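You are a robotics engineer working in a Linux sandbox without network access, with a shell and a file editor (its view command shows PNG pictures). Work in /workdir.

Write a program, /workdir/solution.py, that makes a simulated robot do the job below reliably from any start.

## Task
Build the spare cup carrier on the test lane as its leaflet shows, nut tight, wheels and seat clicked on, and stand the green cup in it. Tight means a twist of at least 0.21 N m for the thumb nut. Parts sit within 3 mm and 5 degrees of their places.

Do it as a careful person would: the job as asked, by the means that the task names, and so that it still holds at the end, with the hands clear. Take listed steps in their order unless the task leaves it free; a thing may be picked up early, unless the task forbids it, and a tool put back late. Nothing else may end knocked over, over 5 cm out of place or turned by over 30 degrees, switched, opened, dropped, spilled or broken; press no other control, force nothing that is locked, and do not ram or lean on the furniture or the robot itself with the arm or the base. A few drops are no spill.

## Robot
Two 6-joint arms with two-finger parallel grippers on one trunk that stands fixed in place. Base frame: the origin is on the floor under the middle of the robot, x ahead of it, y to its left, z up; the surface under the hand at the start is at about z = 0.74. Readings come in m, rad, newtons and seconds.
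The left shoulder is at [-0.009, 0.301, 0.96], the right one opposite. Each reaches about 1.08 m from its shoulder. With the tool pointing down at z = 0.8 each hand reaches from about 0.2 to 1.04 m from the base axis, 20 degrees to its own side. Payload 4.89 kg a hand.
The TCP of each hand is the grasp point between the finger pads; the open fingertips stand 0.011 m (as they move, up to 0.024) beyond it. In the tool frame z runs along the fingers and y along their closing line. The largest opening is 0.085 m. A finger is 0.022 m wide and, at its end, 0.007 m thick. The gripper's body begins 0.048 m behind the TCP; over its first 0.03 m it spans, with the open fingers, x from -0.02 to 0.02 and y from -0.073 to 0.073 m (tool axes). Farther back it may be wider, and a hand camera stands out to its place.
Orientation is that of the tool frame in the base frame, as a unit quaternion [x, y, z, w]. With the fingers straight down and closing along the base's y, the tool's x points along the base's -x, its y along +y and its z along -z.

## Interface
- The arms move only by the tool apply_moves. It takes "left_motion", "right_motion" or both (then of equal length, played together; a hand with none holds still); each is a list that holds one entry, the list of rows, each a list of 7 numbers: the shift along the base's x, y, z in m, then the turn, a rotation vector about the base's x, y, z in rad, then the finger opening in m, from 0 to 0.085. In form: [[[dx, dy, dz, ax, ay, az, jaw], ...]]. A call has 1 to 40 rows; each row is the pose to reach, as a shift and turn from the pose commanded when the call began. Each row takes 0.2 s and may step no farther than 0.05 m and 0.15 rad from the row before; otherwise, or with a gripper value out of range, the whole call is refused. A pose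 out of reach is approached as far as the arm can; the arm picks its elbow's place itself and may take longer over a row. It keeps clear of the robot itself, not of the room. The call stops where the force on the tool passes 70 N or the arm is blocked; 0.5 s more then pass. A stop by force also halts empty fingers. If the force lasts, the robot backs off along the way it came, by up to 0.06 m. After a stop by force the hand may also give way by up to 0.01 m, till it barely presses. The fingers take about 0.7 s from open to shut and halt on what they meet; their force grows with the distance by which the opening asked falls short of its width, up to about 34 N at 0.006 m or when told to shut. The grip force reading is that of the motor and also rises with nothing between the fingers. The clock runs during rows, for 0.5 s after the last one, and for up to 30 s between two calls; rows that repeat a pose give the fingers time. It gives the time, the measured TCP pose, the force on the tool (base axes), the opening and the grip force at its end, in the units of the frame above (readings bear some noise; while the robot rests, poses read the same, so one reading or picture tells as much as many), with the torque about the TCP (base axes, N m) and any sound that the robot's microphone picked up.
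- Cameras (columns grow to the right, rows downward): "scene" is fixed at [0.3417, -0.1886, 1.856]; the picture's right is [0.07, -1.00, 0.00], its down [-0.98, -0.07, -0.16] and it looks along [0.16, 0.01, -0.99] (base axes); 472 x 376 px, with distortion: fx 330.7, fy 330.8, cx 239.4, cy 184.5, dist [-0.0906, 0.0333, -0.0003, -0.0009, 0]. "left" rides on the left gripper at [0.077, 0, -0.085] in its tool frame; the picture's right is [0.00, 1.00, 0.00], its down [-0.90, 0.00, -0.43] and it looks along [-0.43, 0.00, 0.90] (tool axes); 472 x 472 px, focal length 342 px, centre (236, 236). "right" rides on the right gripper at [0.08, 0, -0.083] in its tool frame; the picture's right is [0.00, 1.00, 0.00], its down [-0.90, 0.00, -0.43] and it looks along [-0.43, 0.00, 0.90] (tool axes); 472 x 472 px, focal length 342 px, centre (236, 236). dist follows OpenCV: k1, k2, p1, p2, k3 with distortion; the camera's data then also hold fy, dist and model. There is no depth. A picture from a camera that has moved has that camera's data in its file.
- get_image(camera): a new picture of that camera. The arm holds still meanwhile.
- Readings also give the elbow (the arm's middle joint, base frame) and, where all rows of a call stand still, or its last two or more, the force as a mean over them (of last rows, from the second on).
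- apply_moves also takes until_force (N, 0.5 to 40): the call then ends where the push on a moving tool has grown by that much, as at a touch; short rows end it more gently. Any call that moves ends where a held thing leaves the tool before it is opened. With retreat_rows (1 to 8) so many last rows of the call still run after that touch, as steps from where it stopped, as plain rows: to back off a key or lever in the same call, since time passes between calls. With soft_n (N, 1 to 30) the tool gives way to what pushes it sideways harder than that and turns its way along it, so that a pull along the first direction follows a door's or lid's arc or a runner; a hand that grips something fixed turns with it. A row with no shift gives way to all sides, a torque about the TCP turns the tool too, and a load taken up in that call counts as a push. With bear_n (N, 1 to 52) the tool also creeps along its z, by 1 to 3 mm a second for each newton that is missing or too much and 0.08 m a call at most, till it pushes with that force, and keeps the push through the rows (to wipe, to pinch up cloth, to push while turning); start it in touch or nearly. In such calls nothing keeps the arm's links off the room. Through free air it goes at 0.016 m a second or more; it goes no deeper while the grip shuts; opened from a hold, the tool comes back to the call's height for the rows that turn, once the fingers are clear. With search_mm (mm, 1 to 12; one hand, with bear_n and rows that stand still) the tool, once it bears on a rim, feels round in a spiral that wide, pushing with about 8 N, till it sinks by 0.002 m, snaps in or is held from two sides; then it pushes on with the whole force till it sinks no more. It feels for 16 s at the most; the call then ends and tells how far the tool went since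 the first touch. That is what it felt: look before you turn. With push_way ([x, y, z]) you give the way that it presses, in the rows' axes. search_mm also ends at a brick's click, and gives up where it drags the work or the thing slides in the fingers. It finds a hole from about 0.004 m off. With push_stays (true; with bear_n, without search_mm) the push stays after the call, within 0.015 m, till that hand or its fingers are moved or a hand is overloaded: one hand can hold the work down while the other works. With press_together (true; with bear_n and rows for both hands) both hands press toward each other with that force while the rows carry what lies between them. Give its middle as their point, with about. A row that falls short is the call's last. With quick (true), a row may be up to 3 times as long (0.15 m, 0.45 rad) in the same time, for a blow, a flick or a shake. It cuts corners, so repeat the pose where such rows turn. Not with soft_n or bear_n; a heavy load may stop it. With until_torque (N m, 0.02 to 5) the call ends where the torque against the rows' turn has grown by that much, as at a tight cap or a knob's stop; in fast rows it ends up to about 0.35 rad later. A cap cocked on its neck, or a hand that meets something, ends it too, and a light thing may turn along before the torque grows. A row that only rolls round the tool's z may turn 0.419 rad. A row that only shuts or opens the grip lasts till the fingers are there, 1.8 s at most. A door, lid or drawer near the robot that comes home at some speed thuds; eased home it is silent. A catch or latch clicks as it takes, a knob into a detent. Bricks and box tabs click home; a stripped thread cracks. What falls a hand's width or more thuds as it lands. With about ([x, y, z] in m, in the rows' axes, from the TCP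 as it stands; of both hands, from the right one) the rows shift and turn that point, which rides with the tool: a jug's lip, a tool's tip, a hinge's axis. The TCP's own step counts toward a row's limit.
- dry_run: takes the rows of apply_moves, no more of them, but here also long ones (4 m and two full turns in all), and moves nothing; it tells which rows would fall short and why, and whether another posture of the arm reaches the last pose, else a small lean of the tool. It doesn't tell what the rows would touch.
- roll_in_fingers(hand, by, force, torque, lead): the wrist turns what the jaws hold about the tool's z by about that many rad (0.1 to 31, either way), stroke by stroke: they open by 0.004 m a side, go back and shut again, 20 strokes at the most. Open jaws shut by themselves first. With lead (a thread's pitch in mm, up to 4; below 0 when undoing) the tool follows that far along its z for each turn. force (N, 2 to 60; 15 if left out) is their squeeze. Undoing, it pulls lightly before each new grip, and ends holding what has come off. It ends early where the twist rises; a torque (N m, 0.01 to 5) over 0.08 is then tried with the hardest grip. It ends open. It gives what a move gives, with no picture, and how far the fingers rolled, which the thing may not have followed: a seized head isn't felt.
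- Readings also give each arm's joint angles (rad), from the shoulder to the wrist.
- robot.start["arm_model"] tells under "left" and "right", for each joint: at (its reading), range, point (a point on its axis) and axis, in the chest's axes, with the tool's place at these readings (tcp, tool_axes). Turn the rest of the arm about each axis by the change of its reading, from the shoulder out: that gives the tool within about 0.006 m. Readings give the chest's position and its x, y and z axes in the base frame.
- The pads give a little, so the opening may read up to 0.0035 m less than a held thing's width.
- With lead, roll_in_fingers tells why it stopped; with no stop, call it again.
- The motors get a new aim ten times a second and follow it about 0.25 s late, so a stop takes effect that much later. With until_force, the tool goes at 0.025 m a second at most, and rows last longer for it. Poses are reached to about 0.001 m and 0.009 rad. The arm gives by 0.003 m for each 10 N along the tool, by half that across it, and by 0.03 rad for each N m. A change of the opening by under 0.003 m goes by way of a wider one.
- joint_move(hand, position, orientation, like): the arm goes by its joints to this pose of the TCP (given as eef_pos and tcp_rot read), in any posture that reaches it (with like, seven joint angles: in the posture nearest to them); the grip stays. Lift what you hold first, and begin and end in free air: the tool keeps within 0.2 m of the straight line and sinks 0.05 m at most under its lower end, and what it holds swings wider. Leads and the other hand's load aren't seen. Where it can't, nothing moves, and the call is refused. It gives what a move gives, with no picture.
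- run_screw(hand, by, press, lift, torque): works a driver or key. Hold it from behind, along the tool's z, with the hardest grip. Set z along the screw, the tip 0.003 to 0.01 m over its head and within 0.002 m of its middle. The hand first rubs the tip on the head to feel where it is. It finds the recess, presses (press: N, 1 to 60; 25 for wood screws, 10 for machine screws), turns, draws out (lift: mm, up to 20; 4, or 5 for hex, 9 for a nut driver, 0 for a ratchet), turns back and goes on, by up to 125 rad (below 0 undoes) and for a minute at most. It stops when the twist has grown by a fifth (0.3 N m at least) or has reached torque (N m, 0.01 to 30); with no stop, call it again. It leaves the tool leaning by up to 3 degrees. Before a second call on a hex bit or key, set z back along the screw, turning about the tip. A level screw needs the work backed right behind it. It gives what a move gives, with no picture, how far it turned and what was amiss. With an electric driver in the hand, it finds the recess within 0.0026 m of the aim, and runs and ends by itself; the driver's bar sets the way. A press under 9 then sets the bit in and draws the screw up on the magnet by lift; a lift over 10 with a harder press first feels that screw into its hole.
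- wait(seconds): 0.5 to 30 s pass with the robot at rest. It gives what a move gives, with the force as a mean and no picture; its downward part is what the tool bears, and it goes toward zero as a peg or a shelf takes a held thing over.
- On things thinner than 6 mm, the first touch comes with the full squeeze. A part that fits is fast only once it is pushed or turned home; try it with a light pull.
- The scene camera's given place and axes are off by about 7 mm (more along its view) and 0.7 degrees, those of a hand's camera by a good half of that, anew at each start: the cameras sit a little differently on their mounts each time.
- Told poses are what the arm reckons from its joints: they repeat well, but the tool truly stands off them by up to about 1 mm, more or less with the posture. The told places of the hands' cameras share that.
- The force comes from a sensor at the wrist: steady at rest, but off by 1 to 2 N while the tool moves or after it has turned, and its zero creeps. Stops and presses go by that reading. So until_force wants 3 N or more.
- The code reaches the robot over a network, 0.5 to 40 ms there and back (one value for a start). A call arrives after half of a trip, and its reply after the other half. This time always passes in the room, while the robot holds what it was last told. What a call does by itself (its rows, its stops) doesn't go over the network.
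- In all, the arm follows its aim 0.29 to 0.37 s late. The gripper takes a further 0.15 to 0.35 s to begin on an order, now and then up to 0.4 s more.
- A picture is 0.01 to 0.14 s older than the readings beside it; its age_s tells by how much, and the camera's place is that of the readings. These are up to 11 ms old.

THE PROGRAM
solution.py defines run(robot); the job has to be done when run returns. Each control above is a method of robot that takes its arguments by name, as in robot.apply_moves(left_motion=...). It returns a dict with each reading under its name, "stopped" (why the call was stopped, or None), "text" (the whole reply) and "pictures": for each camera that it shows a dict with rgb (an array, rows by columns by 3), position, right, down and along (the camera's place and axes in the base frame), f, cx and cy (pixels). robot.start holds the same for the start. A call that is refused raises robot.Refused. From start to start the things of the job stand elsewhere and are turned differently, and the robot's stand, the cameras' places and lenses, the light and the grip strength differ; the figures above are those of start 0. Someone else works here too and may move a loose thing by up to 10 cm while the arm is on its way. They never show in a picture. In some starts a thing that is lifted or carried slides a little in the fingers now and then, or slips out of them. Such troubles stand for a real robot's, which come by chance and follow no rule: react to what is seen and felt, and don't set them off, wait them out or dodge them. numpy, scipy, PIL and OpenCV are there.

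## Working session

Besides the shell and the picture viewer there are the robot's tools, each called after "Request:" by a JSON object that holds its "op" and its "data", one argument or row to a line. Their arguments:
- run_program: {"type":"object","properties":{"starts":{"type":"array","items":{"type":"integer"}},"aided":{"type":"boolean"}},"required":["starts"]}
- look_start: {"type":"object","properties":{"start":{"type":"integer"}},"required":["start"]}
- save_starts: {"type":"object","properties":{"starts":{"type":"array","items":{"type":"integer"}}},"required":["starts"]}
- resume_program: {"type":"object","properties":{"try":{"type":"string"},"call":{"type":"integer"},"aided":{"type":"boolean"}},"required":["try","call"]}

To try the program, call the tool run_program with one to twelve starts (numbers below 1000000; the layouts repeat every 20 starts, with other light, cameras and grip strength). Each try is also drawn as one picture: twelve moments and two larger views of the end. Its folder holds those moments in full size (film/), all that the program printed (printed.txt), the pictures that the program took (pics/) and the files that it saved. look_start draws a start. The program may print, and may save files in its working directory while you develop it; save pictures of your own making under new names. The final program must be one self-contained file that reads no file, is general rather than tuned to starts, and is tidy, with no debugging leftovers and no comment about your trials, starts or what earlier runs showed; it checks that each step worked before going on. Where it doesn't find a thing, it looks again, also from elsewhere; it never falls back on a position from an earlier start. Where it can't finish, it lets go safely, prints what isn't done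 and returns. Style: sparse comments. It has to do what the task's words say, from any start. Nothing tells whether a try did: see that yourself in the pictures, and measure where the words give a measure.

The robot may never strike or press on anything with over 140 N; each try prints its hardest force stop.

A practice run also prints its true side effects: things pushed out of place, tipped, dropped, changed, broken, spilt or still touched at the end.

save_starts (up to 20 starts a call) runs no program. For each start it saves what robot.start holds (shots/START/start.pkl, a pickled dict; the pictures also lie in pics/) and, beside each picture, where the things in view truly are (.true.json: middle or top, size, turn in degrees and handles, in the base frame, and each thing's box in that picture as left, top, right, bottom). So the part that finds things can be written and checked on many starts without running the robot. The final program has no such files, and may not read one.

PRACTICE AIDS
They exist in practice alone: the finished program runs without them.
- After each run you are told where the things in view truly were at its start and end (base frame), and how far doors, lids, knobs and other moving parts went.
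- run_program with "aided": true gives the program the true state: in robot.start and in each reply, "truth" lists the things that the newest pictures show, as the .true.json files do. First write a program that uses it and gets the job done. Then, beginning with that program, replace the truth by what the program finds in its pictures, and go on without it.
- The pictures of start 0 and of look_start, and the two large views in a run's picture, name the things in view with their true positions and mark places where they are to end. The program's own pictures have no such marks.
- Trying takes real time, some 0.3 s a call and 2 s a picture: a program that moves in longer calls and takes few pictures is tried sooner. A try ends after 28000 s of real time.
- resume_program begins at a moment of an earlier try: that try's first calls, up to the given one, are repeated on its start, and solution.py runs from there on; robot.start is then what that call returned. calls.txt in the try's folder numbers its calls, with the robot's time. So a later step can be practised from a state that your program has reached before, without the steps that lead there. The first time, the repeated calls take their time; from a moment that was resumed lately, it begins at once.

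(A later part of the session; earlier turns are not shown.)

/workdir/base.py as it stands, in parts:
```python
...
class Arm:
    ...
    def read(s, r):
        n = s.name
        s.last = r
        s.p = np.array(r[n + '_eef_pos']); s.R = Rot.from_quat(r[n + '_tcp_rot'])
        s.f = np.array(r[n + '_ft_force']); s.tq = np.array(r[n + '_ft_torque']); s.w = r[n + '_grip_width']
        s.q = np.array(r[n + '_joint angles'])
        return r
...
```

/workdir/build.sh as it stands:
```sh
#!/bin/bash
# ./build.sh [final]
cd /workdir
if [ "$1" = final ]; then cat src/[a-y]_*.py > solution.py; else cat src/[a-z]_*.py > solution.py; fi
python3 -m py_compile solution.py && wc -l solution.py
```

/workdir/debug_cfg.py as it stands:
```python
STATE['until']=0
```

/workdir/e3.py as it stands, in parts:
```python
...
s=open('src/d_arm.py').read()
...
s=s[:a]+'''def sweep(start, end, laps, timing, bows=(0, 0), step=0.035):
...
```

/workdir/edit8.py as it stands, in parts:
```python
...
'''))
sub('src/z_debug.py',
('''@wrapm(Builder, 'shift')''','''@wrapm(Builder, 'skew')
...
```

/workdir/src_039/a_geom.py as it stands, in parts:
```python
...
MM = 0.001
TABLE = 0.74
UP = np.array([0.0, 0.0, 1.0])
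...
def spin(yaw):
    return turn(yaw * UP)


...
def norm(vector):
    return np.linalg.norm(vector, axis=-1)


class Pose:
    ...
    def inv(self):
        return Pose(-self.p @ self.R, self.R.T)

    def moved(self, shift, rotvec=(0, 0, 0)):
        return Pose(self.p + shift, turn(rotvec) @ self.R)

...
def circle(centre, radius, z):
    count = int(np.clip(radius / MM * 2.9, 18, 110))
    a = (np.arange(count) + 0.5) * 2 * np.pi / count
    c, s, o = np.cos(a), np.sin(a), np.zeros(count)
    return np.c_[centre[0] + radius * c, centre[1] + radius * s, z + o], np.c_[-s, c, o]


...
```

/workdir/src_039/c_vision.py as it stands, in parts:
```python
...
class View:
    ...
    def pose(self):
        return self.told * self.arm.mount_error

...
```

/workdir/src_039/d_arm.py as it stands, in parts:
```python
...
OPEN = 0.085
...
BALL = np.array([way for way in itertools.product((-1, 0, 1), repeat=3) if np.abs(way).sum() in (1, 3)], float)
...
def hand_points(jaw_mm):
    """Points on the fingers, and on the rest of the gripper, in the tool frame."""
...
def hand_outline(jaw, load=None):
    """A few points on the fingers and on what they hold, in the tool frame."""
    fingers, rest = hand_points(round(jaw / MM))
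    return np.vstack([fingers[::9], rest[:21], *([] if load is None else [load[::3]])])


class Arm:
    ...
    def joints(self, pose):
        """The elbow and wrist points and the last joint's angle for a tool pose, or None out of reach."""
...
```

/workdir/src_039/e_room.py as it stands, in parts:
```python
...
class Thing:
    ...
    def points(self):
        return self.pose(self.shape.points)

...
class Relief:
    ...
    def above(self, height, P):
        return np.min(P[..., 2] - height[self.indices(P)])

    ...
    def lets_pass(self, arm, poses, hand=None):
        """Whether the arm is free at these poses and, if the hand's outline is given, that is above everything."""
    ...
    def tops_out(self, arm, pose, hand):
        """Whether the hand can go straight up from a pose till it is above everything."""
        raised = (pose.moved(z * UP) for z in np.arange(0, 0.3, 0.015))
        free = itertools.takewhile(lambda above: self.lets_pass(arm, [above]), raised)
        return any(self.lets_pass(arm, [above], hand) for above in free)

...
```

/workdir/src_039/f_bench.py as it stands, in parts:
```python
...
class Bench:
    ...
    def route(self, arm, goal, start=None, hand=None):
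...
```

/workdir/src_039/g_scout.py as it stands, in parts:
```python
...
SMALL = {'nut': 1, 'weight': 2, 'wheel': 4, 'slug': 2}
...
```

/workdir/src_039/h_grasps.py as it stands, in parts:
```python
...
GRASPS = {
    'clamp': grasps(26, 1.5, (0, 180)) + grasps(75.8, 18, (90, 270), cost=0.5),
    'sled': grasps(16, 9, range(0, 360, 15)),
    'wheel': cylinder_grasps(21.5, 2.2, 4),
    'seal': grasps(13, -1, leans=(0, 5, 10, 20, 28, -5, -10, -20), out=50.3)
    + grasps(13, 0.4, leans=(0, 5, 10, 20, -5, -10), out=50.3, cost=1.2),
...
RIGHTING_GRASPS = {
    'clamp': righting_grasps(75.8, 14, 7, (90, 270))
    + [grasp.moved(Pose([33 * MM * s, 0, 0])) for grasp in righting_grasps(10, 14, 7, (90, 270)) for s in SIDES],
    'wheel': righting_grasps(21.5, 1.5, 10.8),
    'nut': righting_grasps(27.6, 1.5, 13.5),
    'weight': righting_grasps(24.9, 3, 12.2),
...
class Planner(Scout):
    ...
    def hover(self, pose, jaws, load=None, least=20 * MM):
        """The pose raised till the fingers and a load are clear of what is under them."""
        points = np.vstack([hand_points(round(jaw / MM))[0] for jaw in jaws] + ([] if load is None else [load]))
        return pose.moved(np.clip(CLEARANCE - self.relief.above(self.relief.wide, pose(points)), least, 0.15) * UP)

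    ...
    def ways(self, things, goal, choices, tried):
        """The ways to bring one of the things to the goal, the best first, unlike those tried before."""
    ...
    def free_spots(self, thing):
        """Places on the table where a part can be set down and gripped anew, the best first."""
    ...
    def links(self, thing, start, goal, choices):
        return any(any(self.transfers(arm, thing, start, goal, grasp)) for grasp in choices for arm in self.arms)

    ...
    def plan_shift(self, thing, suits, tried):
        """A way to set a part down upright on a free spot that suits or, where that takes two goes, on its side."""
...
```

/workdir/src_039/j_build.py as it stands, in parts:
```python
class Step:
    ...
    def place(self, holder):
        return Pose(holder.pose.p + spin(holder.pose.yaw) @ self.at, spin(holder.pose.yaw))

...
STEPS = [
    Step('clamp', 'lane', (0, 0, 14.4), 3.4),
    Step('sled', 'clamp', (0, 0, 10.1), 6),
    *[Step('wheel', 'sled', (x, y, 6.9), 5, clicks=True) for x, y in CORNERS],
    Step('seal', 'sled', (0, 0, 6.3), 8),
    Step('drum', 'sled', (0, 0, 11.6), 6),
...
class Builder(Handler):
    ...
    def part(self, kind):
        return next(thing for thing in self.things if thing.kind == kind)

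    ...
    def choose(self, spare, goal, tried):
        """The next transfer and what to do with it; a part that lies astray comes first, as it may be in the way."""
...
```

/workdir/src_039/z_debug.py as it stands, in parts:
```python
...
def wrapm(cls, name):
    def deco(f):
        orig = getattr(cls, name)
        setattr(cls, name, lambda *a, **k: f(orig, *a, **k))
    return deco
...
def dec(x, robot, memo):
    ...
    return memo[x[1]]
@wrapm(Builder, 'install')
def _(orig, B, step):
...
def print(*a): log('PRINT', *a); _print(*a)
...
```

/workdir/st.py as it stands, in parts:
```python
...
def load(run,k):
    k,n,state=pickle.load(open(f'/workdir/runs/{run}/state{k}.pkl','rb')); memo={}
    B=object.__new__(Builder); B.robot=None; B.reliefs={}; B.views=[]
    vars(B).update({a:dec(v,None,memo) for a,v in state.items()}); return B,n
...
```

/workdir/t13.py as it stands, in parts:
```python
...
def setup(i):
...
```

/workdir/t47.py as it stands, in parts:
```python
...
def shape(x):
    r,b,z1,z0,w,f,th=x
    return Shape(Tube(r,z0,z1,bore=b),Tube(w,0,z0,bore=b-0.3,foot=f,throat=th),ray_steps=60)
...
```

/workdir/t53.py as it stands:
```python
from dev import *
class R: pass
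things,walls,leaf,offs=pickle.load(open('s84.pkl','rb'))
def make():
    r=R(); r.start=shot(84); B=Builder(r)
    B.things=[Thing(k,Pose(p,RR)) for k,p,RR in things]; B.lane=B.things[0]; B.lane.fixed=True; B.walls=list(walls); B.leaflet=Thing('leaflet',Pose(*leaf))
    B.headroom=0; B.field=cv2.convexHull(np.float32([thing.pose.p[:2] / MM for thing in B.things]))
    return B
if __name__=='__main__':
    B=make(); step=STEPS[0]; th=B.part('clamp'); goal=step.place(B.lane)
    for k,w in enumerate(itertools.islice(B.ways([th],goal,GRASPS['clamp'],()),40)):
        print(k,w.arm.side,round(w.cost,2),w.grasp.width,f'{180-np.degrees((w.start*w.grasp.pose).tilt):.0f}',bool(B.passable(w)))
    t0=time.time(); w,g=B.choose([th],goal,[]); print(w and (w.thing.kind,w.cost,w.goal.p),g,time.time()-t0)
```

View /workdir/m1.png

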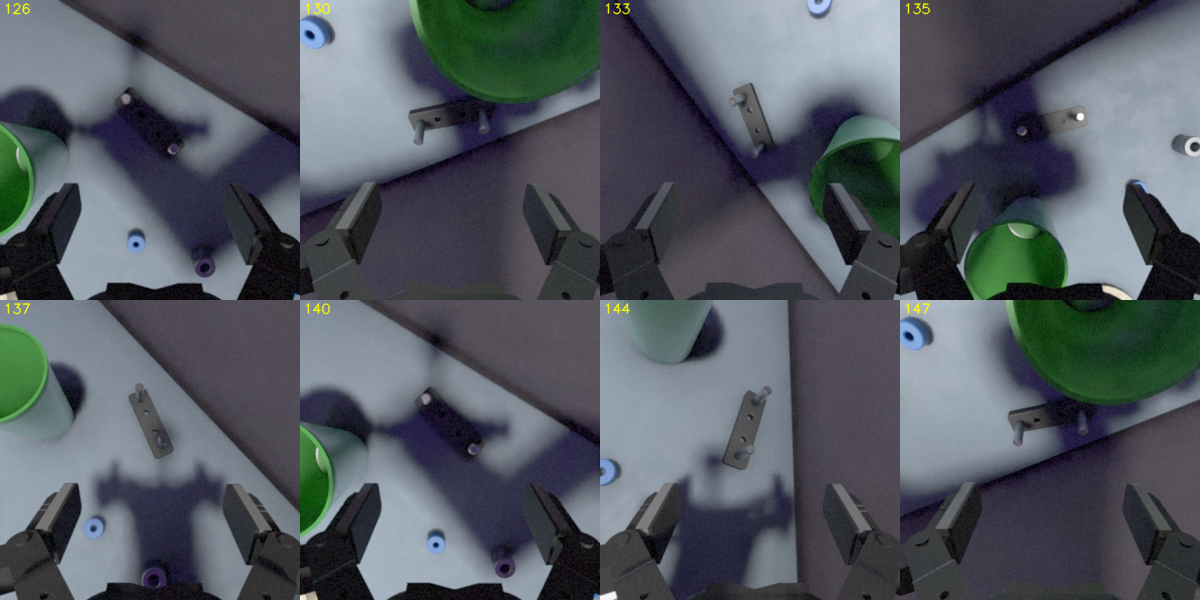

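```bash
cd /workdir && nproc && cat > t55.py <<'EOF'
from dev import *
import t13
import matplotlib; matplotlib.use('Agg'); import matplotlib.pyplot as plt
EOF
python3 -c "import matplotlib" 2>&1; cat > t55.py <<'EOF'
from dev import *
from t13 import alltruth
L=[]
for i in range(20):
    import t13
    B=t13.setup(i); p=B.lane.pose.p
    L.append((p,[(t.kind,t.pose.p-p,t.pose.yaw) for t in B.things if t.kind!='lane']))
pickle.dump(L,open('layouts.pkl','wb'))
im=np.full((900,1200,3),255,'uint8')
col={'clamp':(0,0,0),'sled':(200,150,0),'wheel':(0,0,255),'seal':(150,80,0),'drum':(120,120,120),'nut':(230,200,0),'weight':(130,0,130),'slug':(255,0,0),'seat':(0,180,180),'cup':(0,160,0),'rest':(220,220,220)}
px=lambda q:(int(600-q[1]*1000),int(450-q[0]*1000))
cv2.rectangle(im,px((0.067,0.1125)),px((-0.067,-0.1125)),(0,0,0)); cv2.line(im,px((0.4,-0.498)),px((-0.4,-0.498)),(0,0,0)); cv2.line(im,px((0.22,-0.21)),px((0.22,0.21)),(0,0,0))
for p,T in L:
    for k,q,y in T:
        if k!='rest': cv2.circle(im,px(q),5 if k in SMALL else 9,col[k],-1 if k in SMALL else 2)
Image.fromarray(im).save('m1.png')
for kind in col:
    Q=np.array([q for p,T in L for k,q,y in T if k==kind]); print(kind,len(Q),Q.min(0)[:2].round(3),Q.max(0)[:2].round(3))
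G=[]
for p,T in L:
    th=[Thing(k,Pose(q+p,spin(y))) for k,q,y in T if k!='rest']+[Thing('lane',Pose(p,spin(np.pi/2)))]
    for a,b in itertools.combinations(th,2):
        g=norm(a.points[:,None,:2]-b.points[None,:,:2]).min()
        G.append((round(g*1000),a.kind,b.kind))
print(sorted(G)[:40])
EOF
python3 t55.py
```

```text
2
Traceback (most recent call last):
  File "<string>", line 1, in <module>
    import matplotlib
ModuleNotFoundError: No module named 'matplotlib'
clamp 20 [-0.26  -0.435] [ 0.212 -0.164]
sled 20 [-0.214  0.145] [-0.006  0.333]
wheel 80 [-0.273 -0.459] [0.284 0.092]
seal 20 [ 0.111 -0.002] [0.149 0.175]
drum 20 [0.037 0.233] [0.249 0.395]
nut 20 [-0.291 -0.425] [0.136 0.059]
weight 40 [-0.296 -0.413] [0.3   0.165]
slug 40 [-0.223 -0.455] [0.228 0.016]
seat 20 [ 0.027 -0.333] [ 0.19  -0.076]
cup 20 [-0.195 -0.42 ] [ 0.268 -0.08 ]
rest 18 [0.111 0.036] [0.149 0.175]
[(0, 'cup', 'lane'), (0, 'seat', 'lane'), (1, 'sled', 'lane'), (2, 'seal', 'lane'), (2, 'seal', 'lane'), (2, 'seal', 'lane'), (2, 'seat', 'lane'), (2, 'seat', 'lane'), (2, 'seat', 'lane'), (2, 'seat', 'lane'), (3, 'nut', 'lane'), (3, 'seat', 'lane'), (4, 'seal', 'lane'), (4, 'seal', 'lane'), (4, 'seat', 'lane'), (4, 'seat', 'lane'), (4, 'slug', 'lane'), (5, 'seat', 'lane'), (6, 'seal', 'lane'), (6, 'seal', 'lane'), (7, 'seat', 'lane'), (7, 'seat', 'lane'), (7, 'weight', 'lane'), (7, 'wheel', 'lane'), (8, 'seal', 'lane'), (8, 'sled', 'lane'), (9, 'seal', 'lane'), (9, 'seat', 'lane'), (9, 'wheel', 'lane'), (9, 'wheel', 'lane'), (9, 'wheel', 'lane'), (10, 'slug', 'lane'), (10, 'weight', 'lane'), (10, 'weight', 'lane'), (11, 'cup', 'lane'), (11, 'seal', 'lane'), (12, 'seat', 'lane'), (12, 'seat', 'lane'), (13, 'seal', 'lane'), (13, 'seal', 'lane')]
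```

View /workdir/m1.png

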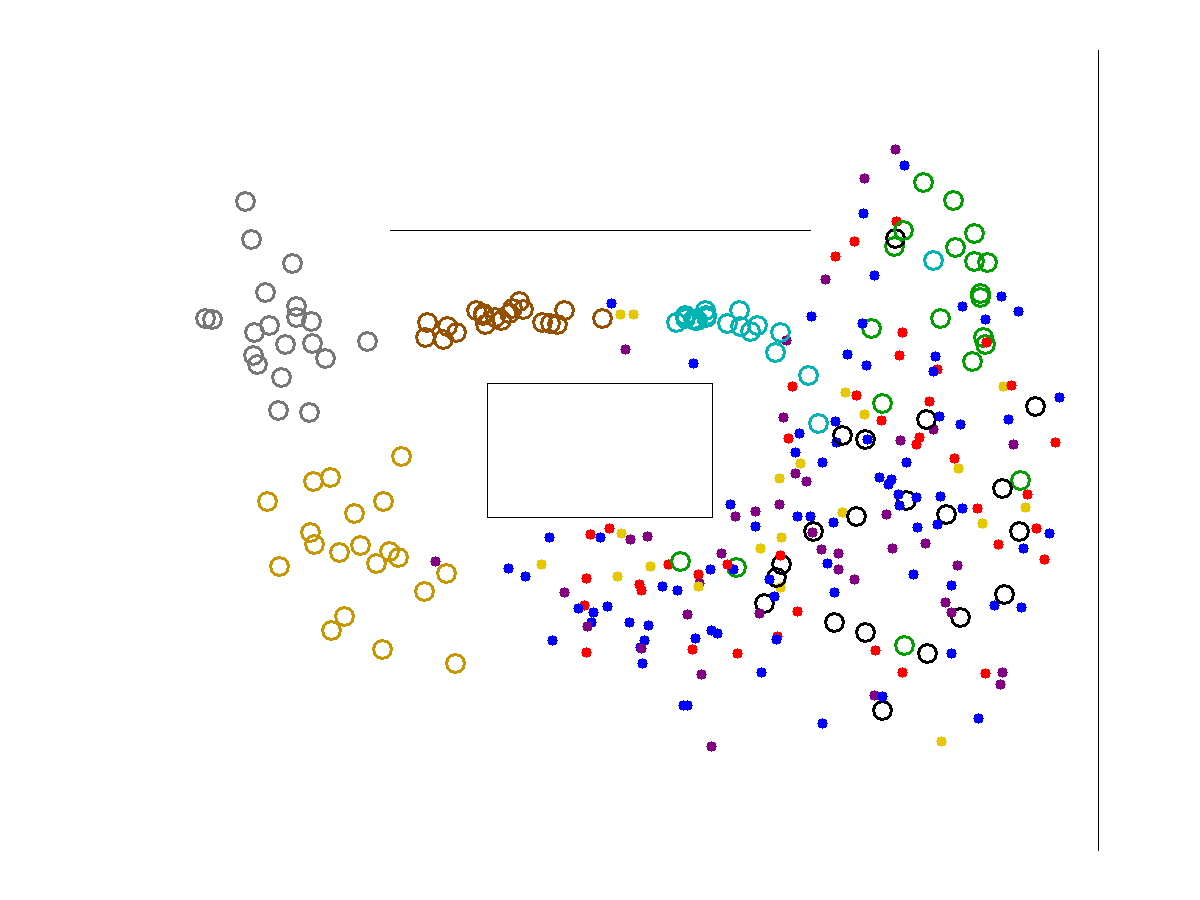

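```bash
cd /workdir && cat > t56.py <<'EOF'
from t53 import *
import multiprocessing
def one(seed):
    rng=np.random.default_rng(seed); B=make(); th=B.part('clamp')
    th.pose=Pose([0.625+rng.normal(0,.0015),-0.575+rng.normal(0,.0015),TABLE],spin(np.radians(-16+rng.normal(0,2))))
    B.walls[1]=(B.walls[1][0]+[0,rng.normal(0,0.002),0],B.walls[1][1])
    goal=STEPS[0].place(B.lane); t0=time.time(); out=[]
    for k in range(3):
        w,g=B.choose([th],goal,[])
        out.append(w and f'{w.thing.kind} {w.cost:.1f} w{w.grasp.width*1000:.0f} lean {180-np.degrees((w.start*w.grasp.pose).tilt):.0f} {g}')
        if not w or g: break
        w.thing.pose=w.goal
    return seed,th.pose.p.round(4),round(np.degrees(th.pose.yaw),1),B.walls[1][0][1].round(4),out,round(time.time()-t0)
if __name__=='__main__':
    cv2.setNumThreads(1)
    with multiprocessing.Pool() as p:
        for l in p.imap(one,range(16)): print(*l,flush=True)
EOF
time python3 t56.py
```

```text
0 [ 0.6252 -0.5752  0.74  ] -14.7 -0.6386 ['cup 0.1 w5 lean 7 False', 'clamp 2.3 w76 lean 30 True'] 3
1 [ 0.6255 -0.5738  0.74  ] -15.3 -0.6414 ['cup 0.1 w5 lean 7 False', 'clamp 2.0 w76 lean 30 True'] 3
2 [ 0.6253 -0.5758  0.74  ] -16.8 -0.6437 ['cup 0.1 w5 lean 7 False', 'clamp 2.0 w76 lean 30 True'] 3
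3 [ 0.6281 -0.5788  0.74  ] -15.2 -0.6399 ['cup 0.1 w5 lean 7 False', 'clamp 2.3 w76 lean 30 True'] 3
4 [ 0.624  -0.5753  0.74  ] -12.7 -0.6375 ['cup 0.1 w5 lean 7 False', 'clamp 2.3 w76 lean 30 True'] 3
5 [ 0.6238 -0.577   0.74  ] -16.5 -0.6379 ['cup 0.1 w5 lean 7 False', 'clamp 2.3 w76 lean 30 True'] 3
6 [ 0.6266 -0.5723  0.74  ] -21.1 -0.639 ['cup 0.1 w5 lean 7 False', 'clamp 2.0 w76 lean 30 True'] 2
7 [ 0.625  -0.5746  0.74  ] -16.5 -0.6406 ['cup 0.1 w5 lean 7 False', 'clamp 2.0 w76 lean 30 True'] 3
8 [ 0.6224 -0.577   0.74  ] -18.7 -0.6395 ['cup 0.1 w5 lean 7 False', 'clamp 1.7 w76 lean 30 True'] 3
9 [ 0.6238 -0.5746  0.74  ] -19.3 -0.6375 ['cup 0.1 w5 lean 7 False', 'clamp 2.3 w76 lean 30 True'] 3
10 [ 0.6233 -0.5761  0.74  ] -17.6 -0.6382 ['cup 0.1 w5 lean 7 False', 'clamp 2.3 w76 lean 30 True'] 3
11 [ 0.6251 -0.573   0.74  ] -13.6 -0.6398 ['cup 0.1 w5 lean 7 False', 'clamp 2.0 w76 lean 30 True'] 3
12 [ 0.625  -0.5734  0.74  ] -14.5 -0.6373 ['cup 0.1 w5 lean 7 False', 'clamp 2.3 w76 lean 30 True'] 3
13 [ 0.6277 -0.5796  0.74  ] -14.1 -0.6386 ['cup 0.1 w5 lean 7 False', 'clamp 2.3 w76 lean 30 True'] 3
14 [ 0.626  -0.5765  0.74  ] -19.1 -0.6446 ['cup 0.1 w5 lean 7 False', 'clamp 2.0 w76 lean 30 True'] 3
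15 [ 0.6229 -0.5764  0.74  ] -15.2 -0.6398 ['cup 0.1 w5 lean 7 False', 'clamp 2.3 w76 lean 30 True'] 3
real	0m25.154s
user	0m45.494s
sys	0m2.108s
```

```bash
cd /workdir && echo "STATE['until']=1" > debug_cfg.py && ./build.sh && sed -n 28,66p runs/040_start84/calls.txt | tr '\n' ';' && head -3 runs/040_start84/calls.txt
```

```text
2175 solution.py
28 61.4 s get_image;29 65.4 s apply_moves;30 65.4 s get_image;31 68.8 s apply_moves;32 68.9 s get_image;33 72.5 s apply_moves;34 72.5 s get_image;35 76.1 s apply_moves;36 76.2 s get_image;37 80.2 s apply_moves;38 80.2 s get_image;39 83.8 s apply_moves;40 83.9 s get_image;41 87.8 s apply_moves;42 87.9 s get_image;43 100.0 s apply_moves;44 100.0 s get_image;45 102.8 s apply_moves;46 102.8 s get_image;47 105.0 s apply_moves;48 105.0 s get_image;49 107.0 s apply_moves;50 107.0 s get_image;51 109.0 s apply_moves;52 109.1 s get_image;53 142.1 s apply_moves;54 142.2 s get_image;55 146.2 s apply_moves;56 146.2 s get_image;57 148.6 s apply_moves;58 148.6 s get_image;59 152.6 s apply_moves;60 152.6 s get_image;61 155.5 s apply_moves;62 155.5 s get_image;63 159.7 s apply_moves;64 159.8 s get_image;65 163.1 s apply_moves;66 163.1 s get_image;1 8.8 s apply_moves
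2 10.9 s apply_moves
3 11.0 s get_image
```

Request:
{"op": "run_program", "data": {
  "starts": [84],
  "aided": true
}}

```text
start 84: the program ran to its end; ended at 199 s after 67 calls; force stops 0; side effects: none; picture: runs/042_start84/film.png
truly, at the start (base frame, m): belt clamp middle [0.625, -0.575, 0.761], turned -16.0 degrees; carrier sled middle [0.459, 0.014, 0.761], turned 83.0 degrees; drum seal middle [0.708, -0.097, 0.752], turned -91.0 degrees; carrier drum middle [0.688, 0.175, 0.759], turned 167.0 degrees; ballast weight middle [0.55, -0.346, 0.751], turned -65.0 degrees; sensor slug middle [0.382, -0.415, 0.753], turned 6.0 degrees; ballast weight middle [0.489, -0.465, 0.751], turned 162.0 degrees; sensor slug middle [0.427, -0.124, 0.753], turned -68.0 degrees; test cup middle [0.714, -0.48, 0.793], turned 19.0 degrees; guide wheel middle [0.379, -0.491, 0.747], turned -97.0 degrees; guide wheel middle [0.314, -0.518, 0.747], turned 49.0 degrees; guide wheel middle [0.527, -0.27, 0.747], turned 157.0 degrees; guide wheel middle [0.57, -0.446, 0.747], turned 121.0 degrees; thumb nut middle [0.495, -0.321, 0.747], turned -115.0 degrees; cup seat middle [0.707, -0.297, 0.754], turned 73.0 degrees; seal rest middle [0.708, -0.097, 0.745], turned -91.0 degrees
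truly, at the end (base frame, m): belt clamp middle [0.625, -0.575, 0.761], turned -16.0 degrees; carrier sled middle [0.459, 0.014, 0.761], turned 83.0 degrees; drum seal middle [0.708, -0.097, 0.752], turned -91.0 degrees; carrier drum middle [0.688, 0.175, 0.759], turned 167.0 degrees; ballast weight middle [0.55, -0.346, 0.751], turned -65.0 degrees; sensor slug middle [0.382, -0.415, 0.753], turned 6.0 degrees; ballast weight middle [0.489, -0.465, 0.751], turned 162.0 degrees; sensor slug middle [0.427, -0.124, 0.753], turned -68.0 degrees; test cup middle [0.714, -0.48, 0.793], turned 19.0 degrees; guide wheel middle [0.379, -0.491, 0.747], turned -97.0 degrees; guide wheel middle [0.314, -0.518, 0.747], turned 49.0 degrees; guide wheel middle [0.527, -0.27, 0.747], turned 157.0 degrees; guide wheel middle [0.57, -0.446, 0.747], turned 121.0 degrees; thumb nut middle [0.495, -0.321, 0.747], turned -115.0 degrees; cup seat middle [0.707, -0.297, 0.754], turned 73.0 degrees; orange valve cap middle [0.512, 0.37, 0.756], turned 90.0 degrees
stopped by Failure: there is no way to grip the clamp
not done: clamp, sled, wheel, wheel, wheel, wheel, seal, drum, nut, weight, weight, slug, slug, seat, cup
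calls 67 sim 200 cpu 94 MB 664
```

```bash
cd /workdir && cut -c1-260 runs/042_start84/log.txt; cat > t57.py <<'EOF'
from dev import *
src=open('src/z_debug.py').read(); exec(src[src.index('def enc'):src.index("@wrapm(Builder, 'install')")])
def restore(path):
    k,n,state=pickle.load(open(path,'rb')); B=object.__new__(Builder); B.robot,B.reliefs,B.views=None,{},[]; memo={}
    vars(B).update({a:dec(v,None,memo) for a,v in state.items()}); return B
if __name__=='__main__':
    B=restore('runs/042_start84/state0.pkl')
    for t in B.things: print(t.kind,t.pose.p,np.degrees(t.pose.yaw).round(1))
    print(B.walls,[a.offset for a in B.arms],B.leaflet.pose.p)
    th=B.part('clamp'); goal=STEPS[0].place(B.lane)
    print(B.choose([th],goal,[]))
EOF
python3 t57.py
```

```text
[52 p26 106s] STEP clamp
[52 p26 106s] FIND clamp [ 622. -575.  761.]
[54 p27 138s]    TRUTH clamp unknown [ 625. -575.  761.] tilt 0 off  in tool [ 614. -531.  907.]
[56 p28 141s]     candidates clamp 0.52 [ 624. -574.  761.] tilt 0  room; clamp 0.52 [ 624. -574.  761.] tilt 0  room; clamp 0.24 [ 732. -616.  750.] tilt 104  room; clamp 0.20 [ 732. -616.  750.] tilt 103 askew 
[64 p31 185s]     candidates clamp 0.59 [ 624. -574.  761.] tilt 0  room; clamp 0.59 [ 624. -574.  761.] tilt 0  room; clamp 0.55 [ 624. -574.  761.] tilt 0  room; clamp 0.54 [ 624. -574.  759.] tilt 1 askew 
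[64 p31 185s] FOUND clamp [ 624. -574.  761.] tilt 0 cpu 29
[64 p31 185s] Traceback (most recent call last):
  File "solution.py", line 2154, in build
    try: return _build(B, steps)
                ~~~~~~^^^^^^^^^^
  File "solution.py", line 1976, in build
    self.install(steps[0])
    ~~~~~~~~~~~~^^^^^^^^^^
  File "solution.py", line 2049, in <lambda>
    setattr(cls, name, lambda *a, **k: f(orig, *a, **k))
                                       ~^^^^^^^^^^^^^^^
  File "solution.py", line 2131, in _
    return orig(B, step)
  File "solution.py", line 1953, in install
    raise Failure(f'there is no way to grip the {step.kind}')
<run_path>.Failure: there is no way to grip the clamp

[64 p31 185s] PRINT stopped by Failure: there is no way to grip the clamp
[67 p31 200s] PRINT not done: clamp, sled, wheel, wheel, wheel, wheel, seal, drum, nut, weight, weight, slug, slug, seat, cup
lane [ 0.5813 -0.1388  0.74  ] 89.4
seal [ 0.7075 -0.0971  0.7497] -0.0
rest [ 0.7075 -0.0971  0.74  ] 90.0
cup [ 0.7133 -0.48    0.74  ] -0.0
drum [0.687  0.1764 0.74  ] 167.2
seat [ 0.7052 -0.296   0.74  ] -0.0
clamp [ 0.6223 -0.575   0.74  ] 163.0
sled [0.459  0.0159 0.74  ] 82.8
slug [ 0.4272 -0.122   0.74  ] -0.0
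nut [ 0.493  -0.3199  0.74  ] -0.0
wheel [ 0.526 -0.269  0.74 ] -0.0
weight [ 0.5481 -0.3445  0.74  ] -0.0
wheel [ 0.378  -0.4885  0.74  ] 0.0
weight [ 0.4886 -0.4642  0.74  ] -0.0
wheel [ 0.313  -0.5159  0.74  ] 0.0
wheel [ 0.5685 -0.4435  0.74  ] 0.0
slug [ 0.3804 -0.4122  0.74  ] 0.0
[(array([0.7871, 0.4291, 0.74  ]), array([0.3596, 0.9364, 0.    ])), (array([ 0.9573, -0.6388,  0.74  ]), array([-0.0102, -0.9999, -0.    ])), (array([ 0.9554, -0.1508,  1.0097]), array([ 0.9999, -0.0102, -0.    ]))] [array([ 0.    ,  0.    , -0.0007]), array([-0.002 ,  0.0012, -0.0008])] [ 0.8012 -0.1489  0.7408]
(None, False)
```

```bash
cd /workdir && cat > t58.py <<'EOF'
from t57 import *
B=restore('runs/042_start84/state0.pkl'); B.things.remove(B.part('cup'))
th=B.part('clamp'); goal=STEPS[0].place(B.lane); rel=B.relief; arm=B.right
def why(pose,jaw):
    j=arm.joints(pose)
    if j is None: return 'joints'
    a=rel.above(rel.wide,j[0][:,None]+0.052*BALL); fingers,rest=map(pose,hand_points(round(jaw/MM)))
    per=[rel.above(rel.wide,q+0.052*BALL) for q in j[0]]
    return f'arm {a:.3f}({np.argmin(per)}) fing {rel.above(rel.close,fingers):.3f}/{rel.above(rel.easy,fingers):.3f} rest {rel.above(rel.wide,rest):.3f}/{rel.above(rel.easy,rest):.3f} up {rel.lets_pass(arm,[pose.moved(z*UP) for z in (0.04,0.08)])}'
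for g in GRASPS['clamp']+RIGHTING_GRASPS['clamp'][:10]:
    pose=th.pose*g.pose
    print(round(g.width*1000),f'lean {180-np.degrees(pose.tilt):.0f}','back',(-pose.R[:2,2]).round(2),'cam',pose.R[:2,0].round(2),why(pose,g.wide))
EOF
python3 t58.py
```

```text
26 lean 0 back [-0.  0.] cam [ 0.96 -0.29] arm -3.053(12) fing -3.208/-3.212 rest -3.187/-3.138 up False
26 lean 10 back [-0.17  0.05] cam [ 0.94 -0.29] arm -3.064(6) fing -3.201/-3.206 rest 0.029/0.029 up False
26 lean 20 back [-0.33  0.1 ] cam [ 0.9  -0.27] arm -3.068(6) fing -3.197/-3.200 rest 0.024/0.024 up False
26 lean 30 back [-0.48  0.15] cam [ 0.83 -0.25] arm -3.102(6) fing -3.194/-3.200 rest 0.027/0.027 up False
26 lean 40 back [-0.61  0.19] cam [ 0.73 -0.22] arm -3.141(6) fing -3.189/-3.201 rest 0.022/0.022 up False
26 lean 50 back [-0.73  0.22] cam [ 0.61 -0.19] arm -3.154(6) fing -3.180/-3.193 rest 0.030/0.030 up False
26 lean 10 back [ 0.17 -0.05] cam [ 0.94 -0.29] arm -3.054(12) fing -3.210/-3.214 rest -3.189/-3.152 up False
26 lean 20 back [ 0.33 -0.1 ] cam [ 0.9  -0.27] arm -3.091(12) fing -3.216/-3.218 rest -3.194/-3.194 up False
26 lean 30 back [ 0.48 -0.15] cam [ 0.83 -0.25] joints
26 lean 0 back [-0.  0.] cam [-0.96  0.29] arm -3.053(12) fing -3.208/-3.212 rest -3.187/0.050 up False
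26 lean 10 back [ 0.17 -0.05] cam [-0.94  0.29] arm -3.054(12) fing -3.210/-3.214 rest -3.189/-3.146 up False
26 lean 20 back [ 0.33 -0.1 ] cam [-0.9   0.27] arm -3.091(12) fing -3.216/-3.218 rest -3.194/-3.194 up False
26 lean 30 back [ 0.48 -0.15] cam [-0.83  0.25] arm -3.105(12) fing -3.220/-3.222 rest -3.201/-3.201 up False
26 lean 40 back [ 0.61 -0.19] cam [-0.73  0.22] arm -3.124(12) fing -3.225/-3.227 rest -3.209/-3.209 up False
26 lean 50 back [ 0.73 -0.22] cam [-0.61  0.19] arm -3.170(12) fing -3.231/-3.233 rest -3.219/-3.219 up False
26 lean 10 back [-0.17  0.05] cam [-0.94  0.29] arm -3.064(6) fing -3.201/-3.206 rest 0.029/0.029 up False
26 lean 20 back [-0.33  0.1 ] cam [-0.9   0.27] arm -3.068(6) fing -3.197/-3.200 rest 0.024/0.024 up False
26 lean 30 back [-0.48  0.15] cam [-0.83  0.25] arm -3.102(6) fing -3.194/-3.200 rest 0.027/0.027 up False
76 lean 0 back [-0.  0.] cam [0.29 0.96] arm -3.046(12) fing 0.012/-0.020 rest 0.038/0.038 up False
76 lean 10 back [-0.05 -0.17] cam [0.29 0.94] arm -3.077(12) fing -3.161/-3.177 rest -3.156/-3.156 up False
76 lean 20 back [-0.1  -0.33] cam [0.27 0.9 ] arm -3.106(12) fing -3.187/-3.190 rest -3.187/-3.173 up False
76 lean 30 back [-0.15 -0.48] cam [0.25 0.83] arm -3.119(12) fing -3.198/-3.203 rest -3.193/-3.193 up False
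76 lean 40 back [-0.19 -0.61] cam [0.22 0.73] arm -3.137(12) fing -3.208/-3.208 rest -3.200/-3.200 up False
76 lean 50 back [-0.22 -0.73] cam [0.19 0.61] arm -3.159(12) fing -3.217/-3.217 rest -3.209/-3.209 up False
76 lean 10 back [0.05 0.17] cam [0.29 0.94] arm -3.020(6) fing 0.012/-0.015 rest 0.039/0.058 up False
76 lean 20 back [0.1  0.33] cam [0.27 0.9 ] arm -3.000(6) fing 0.012/-0.018 rest 0.045/0.045 up False
76 lean 30 back [0.15 0.48] cam [0.25 0.83] arm 0.141(12) fing 0.011/-0.008 rest 0.046/0.055 up True
76 lean 0 back [-0.  0.] cam [-0.29 -0.96] arm -3.046(12) fing 0.012/-0.020 rest -3.157/-3.157 up False
76 lean 10 back [0.05 0.17] cam [-0.29 -0.94] arm -3.020(6) fing 0.012/-0.015 rest -3.142/-3.142 up False
76 lean 20 back [0.1  0.33] cam [-0.27 -0.9 ] arm -3.000(6) fing 0.012/-0.018 rest -3.129/-3.129 up False
76 lean 30 back [0.15 0.48] cam [-0.25 -0.83] arm 0.141(12) fing 0.011/-0.008 rest -3.104/0.067 up True
76 lean 40 back [0.19 0.61] cam [-0.22 -0.73] arm 0.123(12) fing 0.011/-0.016 rest 0.060/0.060 up True
76 lean 50 back [0.22 0.73] cam [-0.19 -0.61] arm 0.101(12) fing 0.010/-0.016 rest 0.051/0.051 up True
76 lean 10 back [-0.05 -0.17] cam [-0.29 -0.94] arm -3.077(12) fing -3.161/-3.177 rest -3.171/-3.171 up False
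76 lean 20 back [-0.1  -0.33] cam [-0.27 -0.9 ] arm -3.106(12) fing -3.187/-3.190 rest -3.187/-3.187 up False
76 lean 30 back [-0.15 -0.48] cam [-0.25 -0.83] arm -3.119(12) fing -3.198/-3.203 rest -3.205/-3.205 up False
76 lean 52 back [-0.23 -0.75] cam [0.18 0.59] arm -3.169(12) fing -3.222/-3.224 rest -3.215/-3.215 up False
76 lean 52 back [0.23 0.75] cam [-0.18 -0.59] arm 0.091(12) fing 0.006/-0.011 rest 0.045/0.045 up True
76 lean 60 back [-0.25 -0.83] cam [0.15 0.48] arm -3.190(12) fing -3.227/-3.228 rest -3.225/-3.225 up False
76 lean 60 back [0.25 0.83] cam [-0.15 -0.48] joints
76 lean 67 back [-0.27 -0.88] cam [0.11 0.37] arm -3.211(12) fing -3.232/-3.232 rest -3.237/-3.237 up False
76 lean 67 back [0.27 0.88] cam [-0.11 -0.37] joints
76 lean 28 back [0.14 0.45] cam [0.26 0.84] arm 0.140(12) fing 0.011/-0.018 rest 0.042/0.055 up True
76 lean 28 back [-0.14 -0.45] cam [-0.26 -0.84] arm -3.120(12) fing -3.210/-3.210 rest -3.205/-3.205 up False
76 lean 36 back [0.17 0.56] cam [0.24 0.77] arm 0.127(12) fing 0.009/-0.014 rest 0.040/0.040 up True
76 lean 36 back [-0.17 -0.56] cam [-0.24 -0.77] arm -3.133(12) fing -3.213/-3.214 rest -3.220/-3.220 up False
```

```bash
cd /workdir && cat > t59.py <<'EOF'
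from t57 import *
B=restore('runs/042_start84/state0.pkl'); cup=B.part('cup'); B.things.remove(cup)
th=B.part('clamp'); goal=STEPS[0].place(B.lane); rel=B.relief; arm=B.right
def show(w):
    arm,grasp=w.arm,w.grasp; load=grasp.pose.inv()(w.thing.shape.points)
    fetch=B.hover(w.start*grasp.pose,[grasp.width]); bring=B.hover(w.goal*grasp.pose,[grasp.width,OPEN],load)
    print(w.arm.side,round(w.cost,2),w.grasp.width,f'{180-np.degrees((w.start*w.grasp.pose).tilt):.0f}',fetch.p,bool(B.route(arm,bring,fetch,hand_outline(grasp.wide,load))),bool(B.route(arm,bring,arm.home,hand_outline(OPEN))),bool(B.route(arm,fetch,bring,hand_outline(grasp.wide))), 'tops',rel.tops_out(arm,fetch,hand_outline(grasp.wide,load)))
for w in itertools.islice(B.ways([th],goal,GRASPS['clamp'],()),40): show(w)
print(B.choose([th],goal,[]))
serves=lambda spot:B.links(th,spot,goal,GRASPS['clamp'])
w=B.plan_shift(th,serves,[]); print(w)
spots=B.free_spots(th); print(len(spots),[s.p[:2] for s in spots[:5]])
for w in itertools.islice(B.ways([th],spots[0],GRASPS['clamp'],()),40): show(w)
B.things.append(cup)
print('with cup')
rel=B.relief
for w in itertools.islice(B.ways([th],goal,GRASPS['clamp'],()),40): show(w)
print(B.plan_shift(cup, lambda spot: norm(spot.p - th.pose.p) > 0.2, []))
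EOF
python3 t59.py
```

```text
right 2.26 0.07579999999999999 30 [ 0.623  -0.5727  0.8086] True True True tops True
right 2.26 0.07579999999999999 30 [ 0.623  -0.5727  0.8086] True True True tops True
right 2.31 0.07579999999999999 40 [ 0.6234 -0.5714  0.8087] True True True tops True
right 2.31 0.07579999999999999 40 [ 0.6234 -0.5714  0.8087] True True True tops True
right 2.58 0.07579999999999999 50 [ 0.624  -0.5695  0.8083] True True True tops True
right 2.58 0.07579999999999999 50 [ 0.624  -0.5695  0.8083] True True True tops True
(<dev.Transfer object at 0x7f63712ef680>, True)
<dev.Transfer object at 0x7f6370f544b0>
1 [array([ 0.6813, -0.4688])]
right 2.29 0.07579999999999999 30 [ 0.623  -0.5727  0.8086] True True True tops True
right 2.29 0.07579999999999999 30 [ 0.623  -0.5727  0.8086] True True True tops True
right 2.89 0.07579999999999999 40 [ 0.6234 -0.5714  0.8087] True True True tops True
right 2.89 0.07579999999999999 40 [ 0.6234 -0.5714  0.8087] True True True tops True
right 3.19 0.07579999999999999 50 [ 0.624  -0.5695  0.8083] True True True tops True
right 3.19 0.07579999999999999 50 [ 0.624  -0.5695  0.8083] True True True tops True
with cup
None
```

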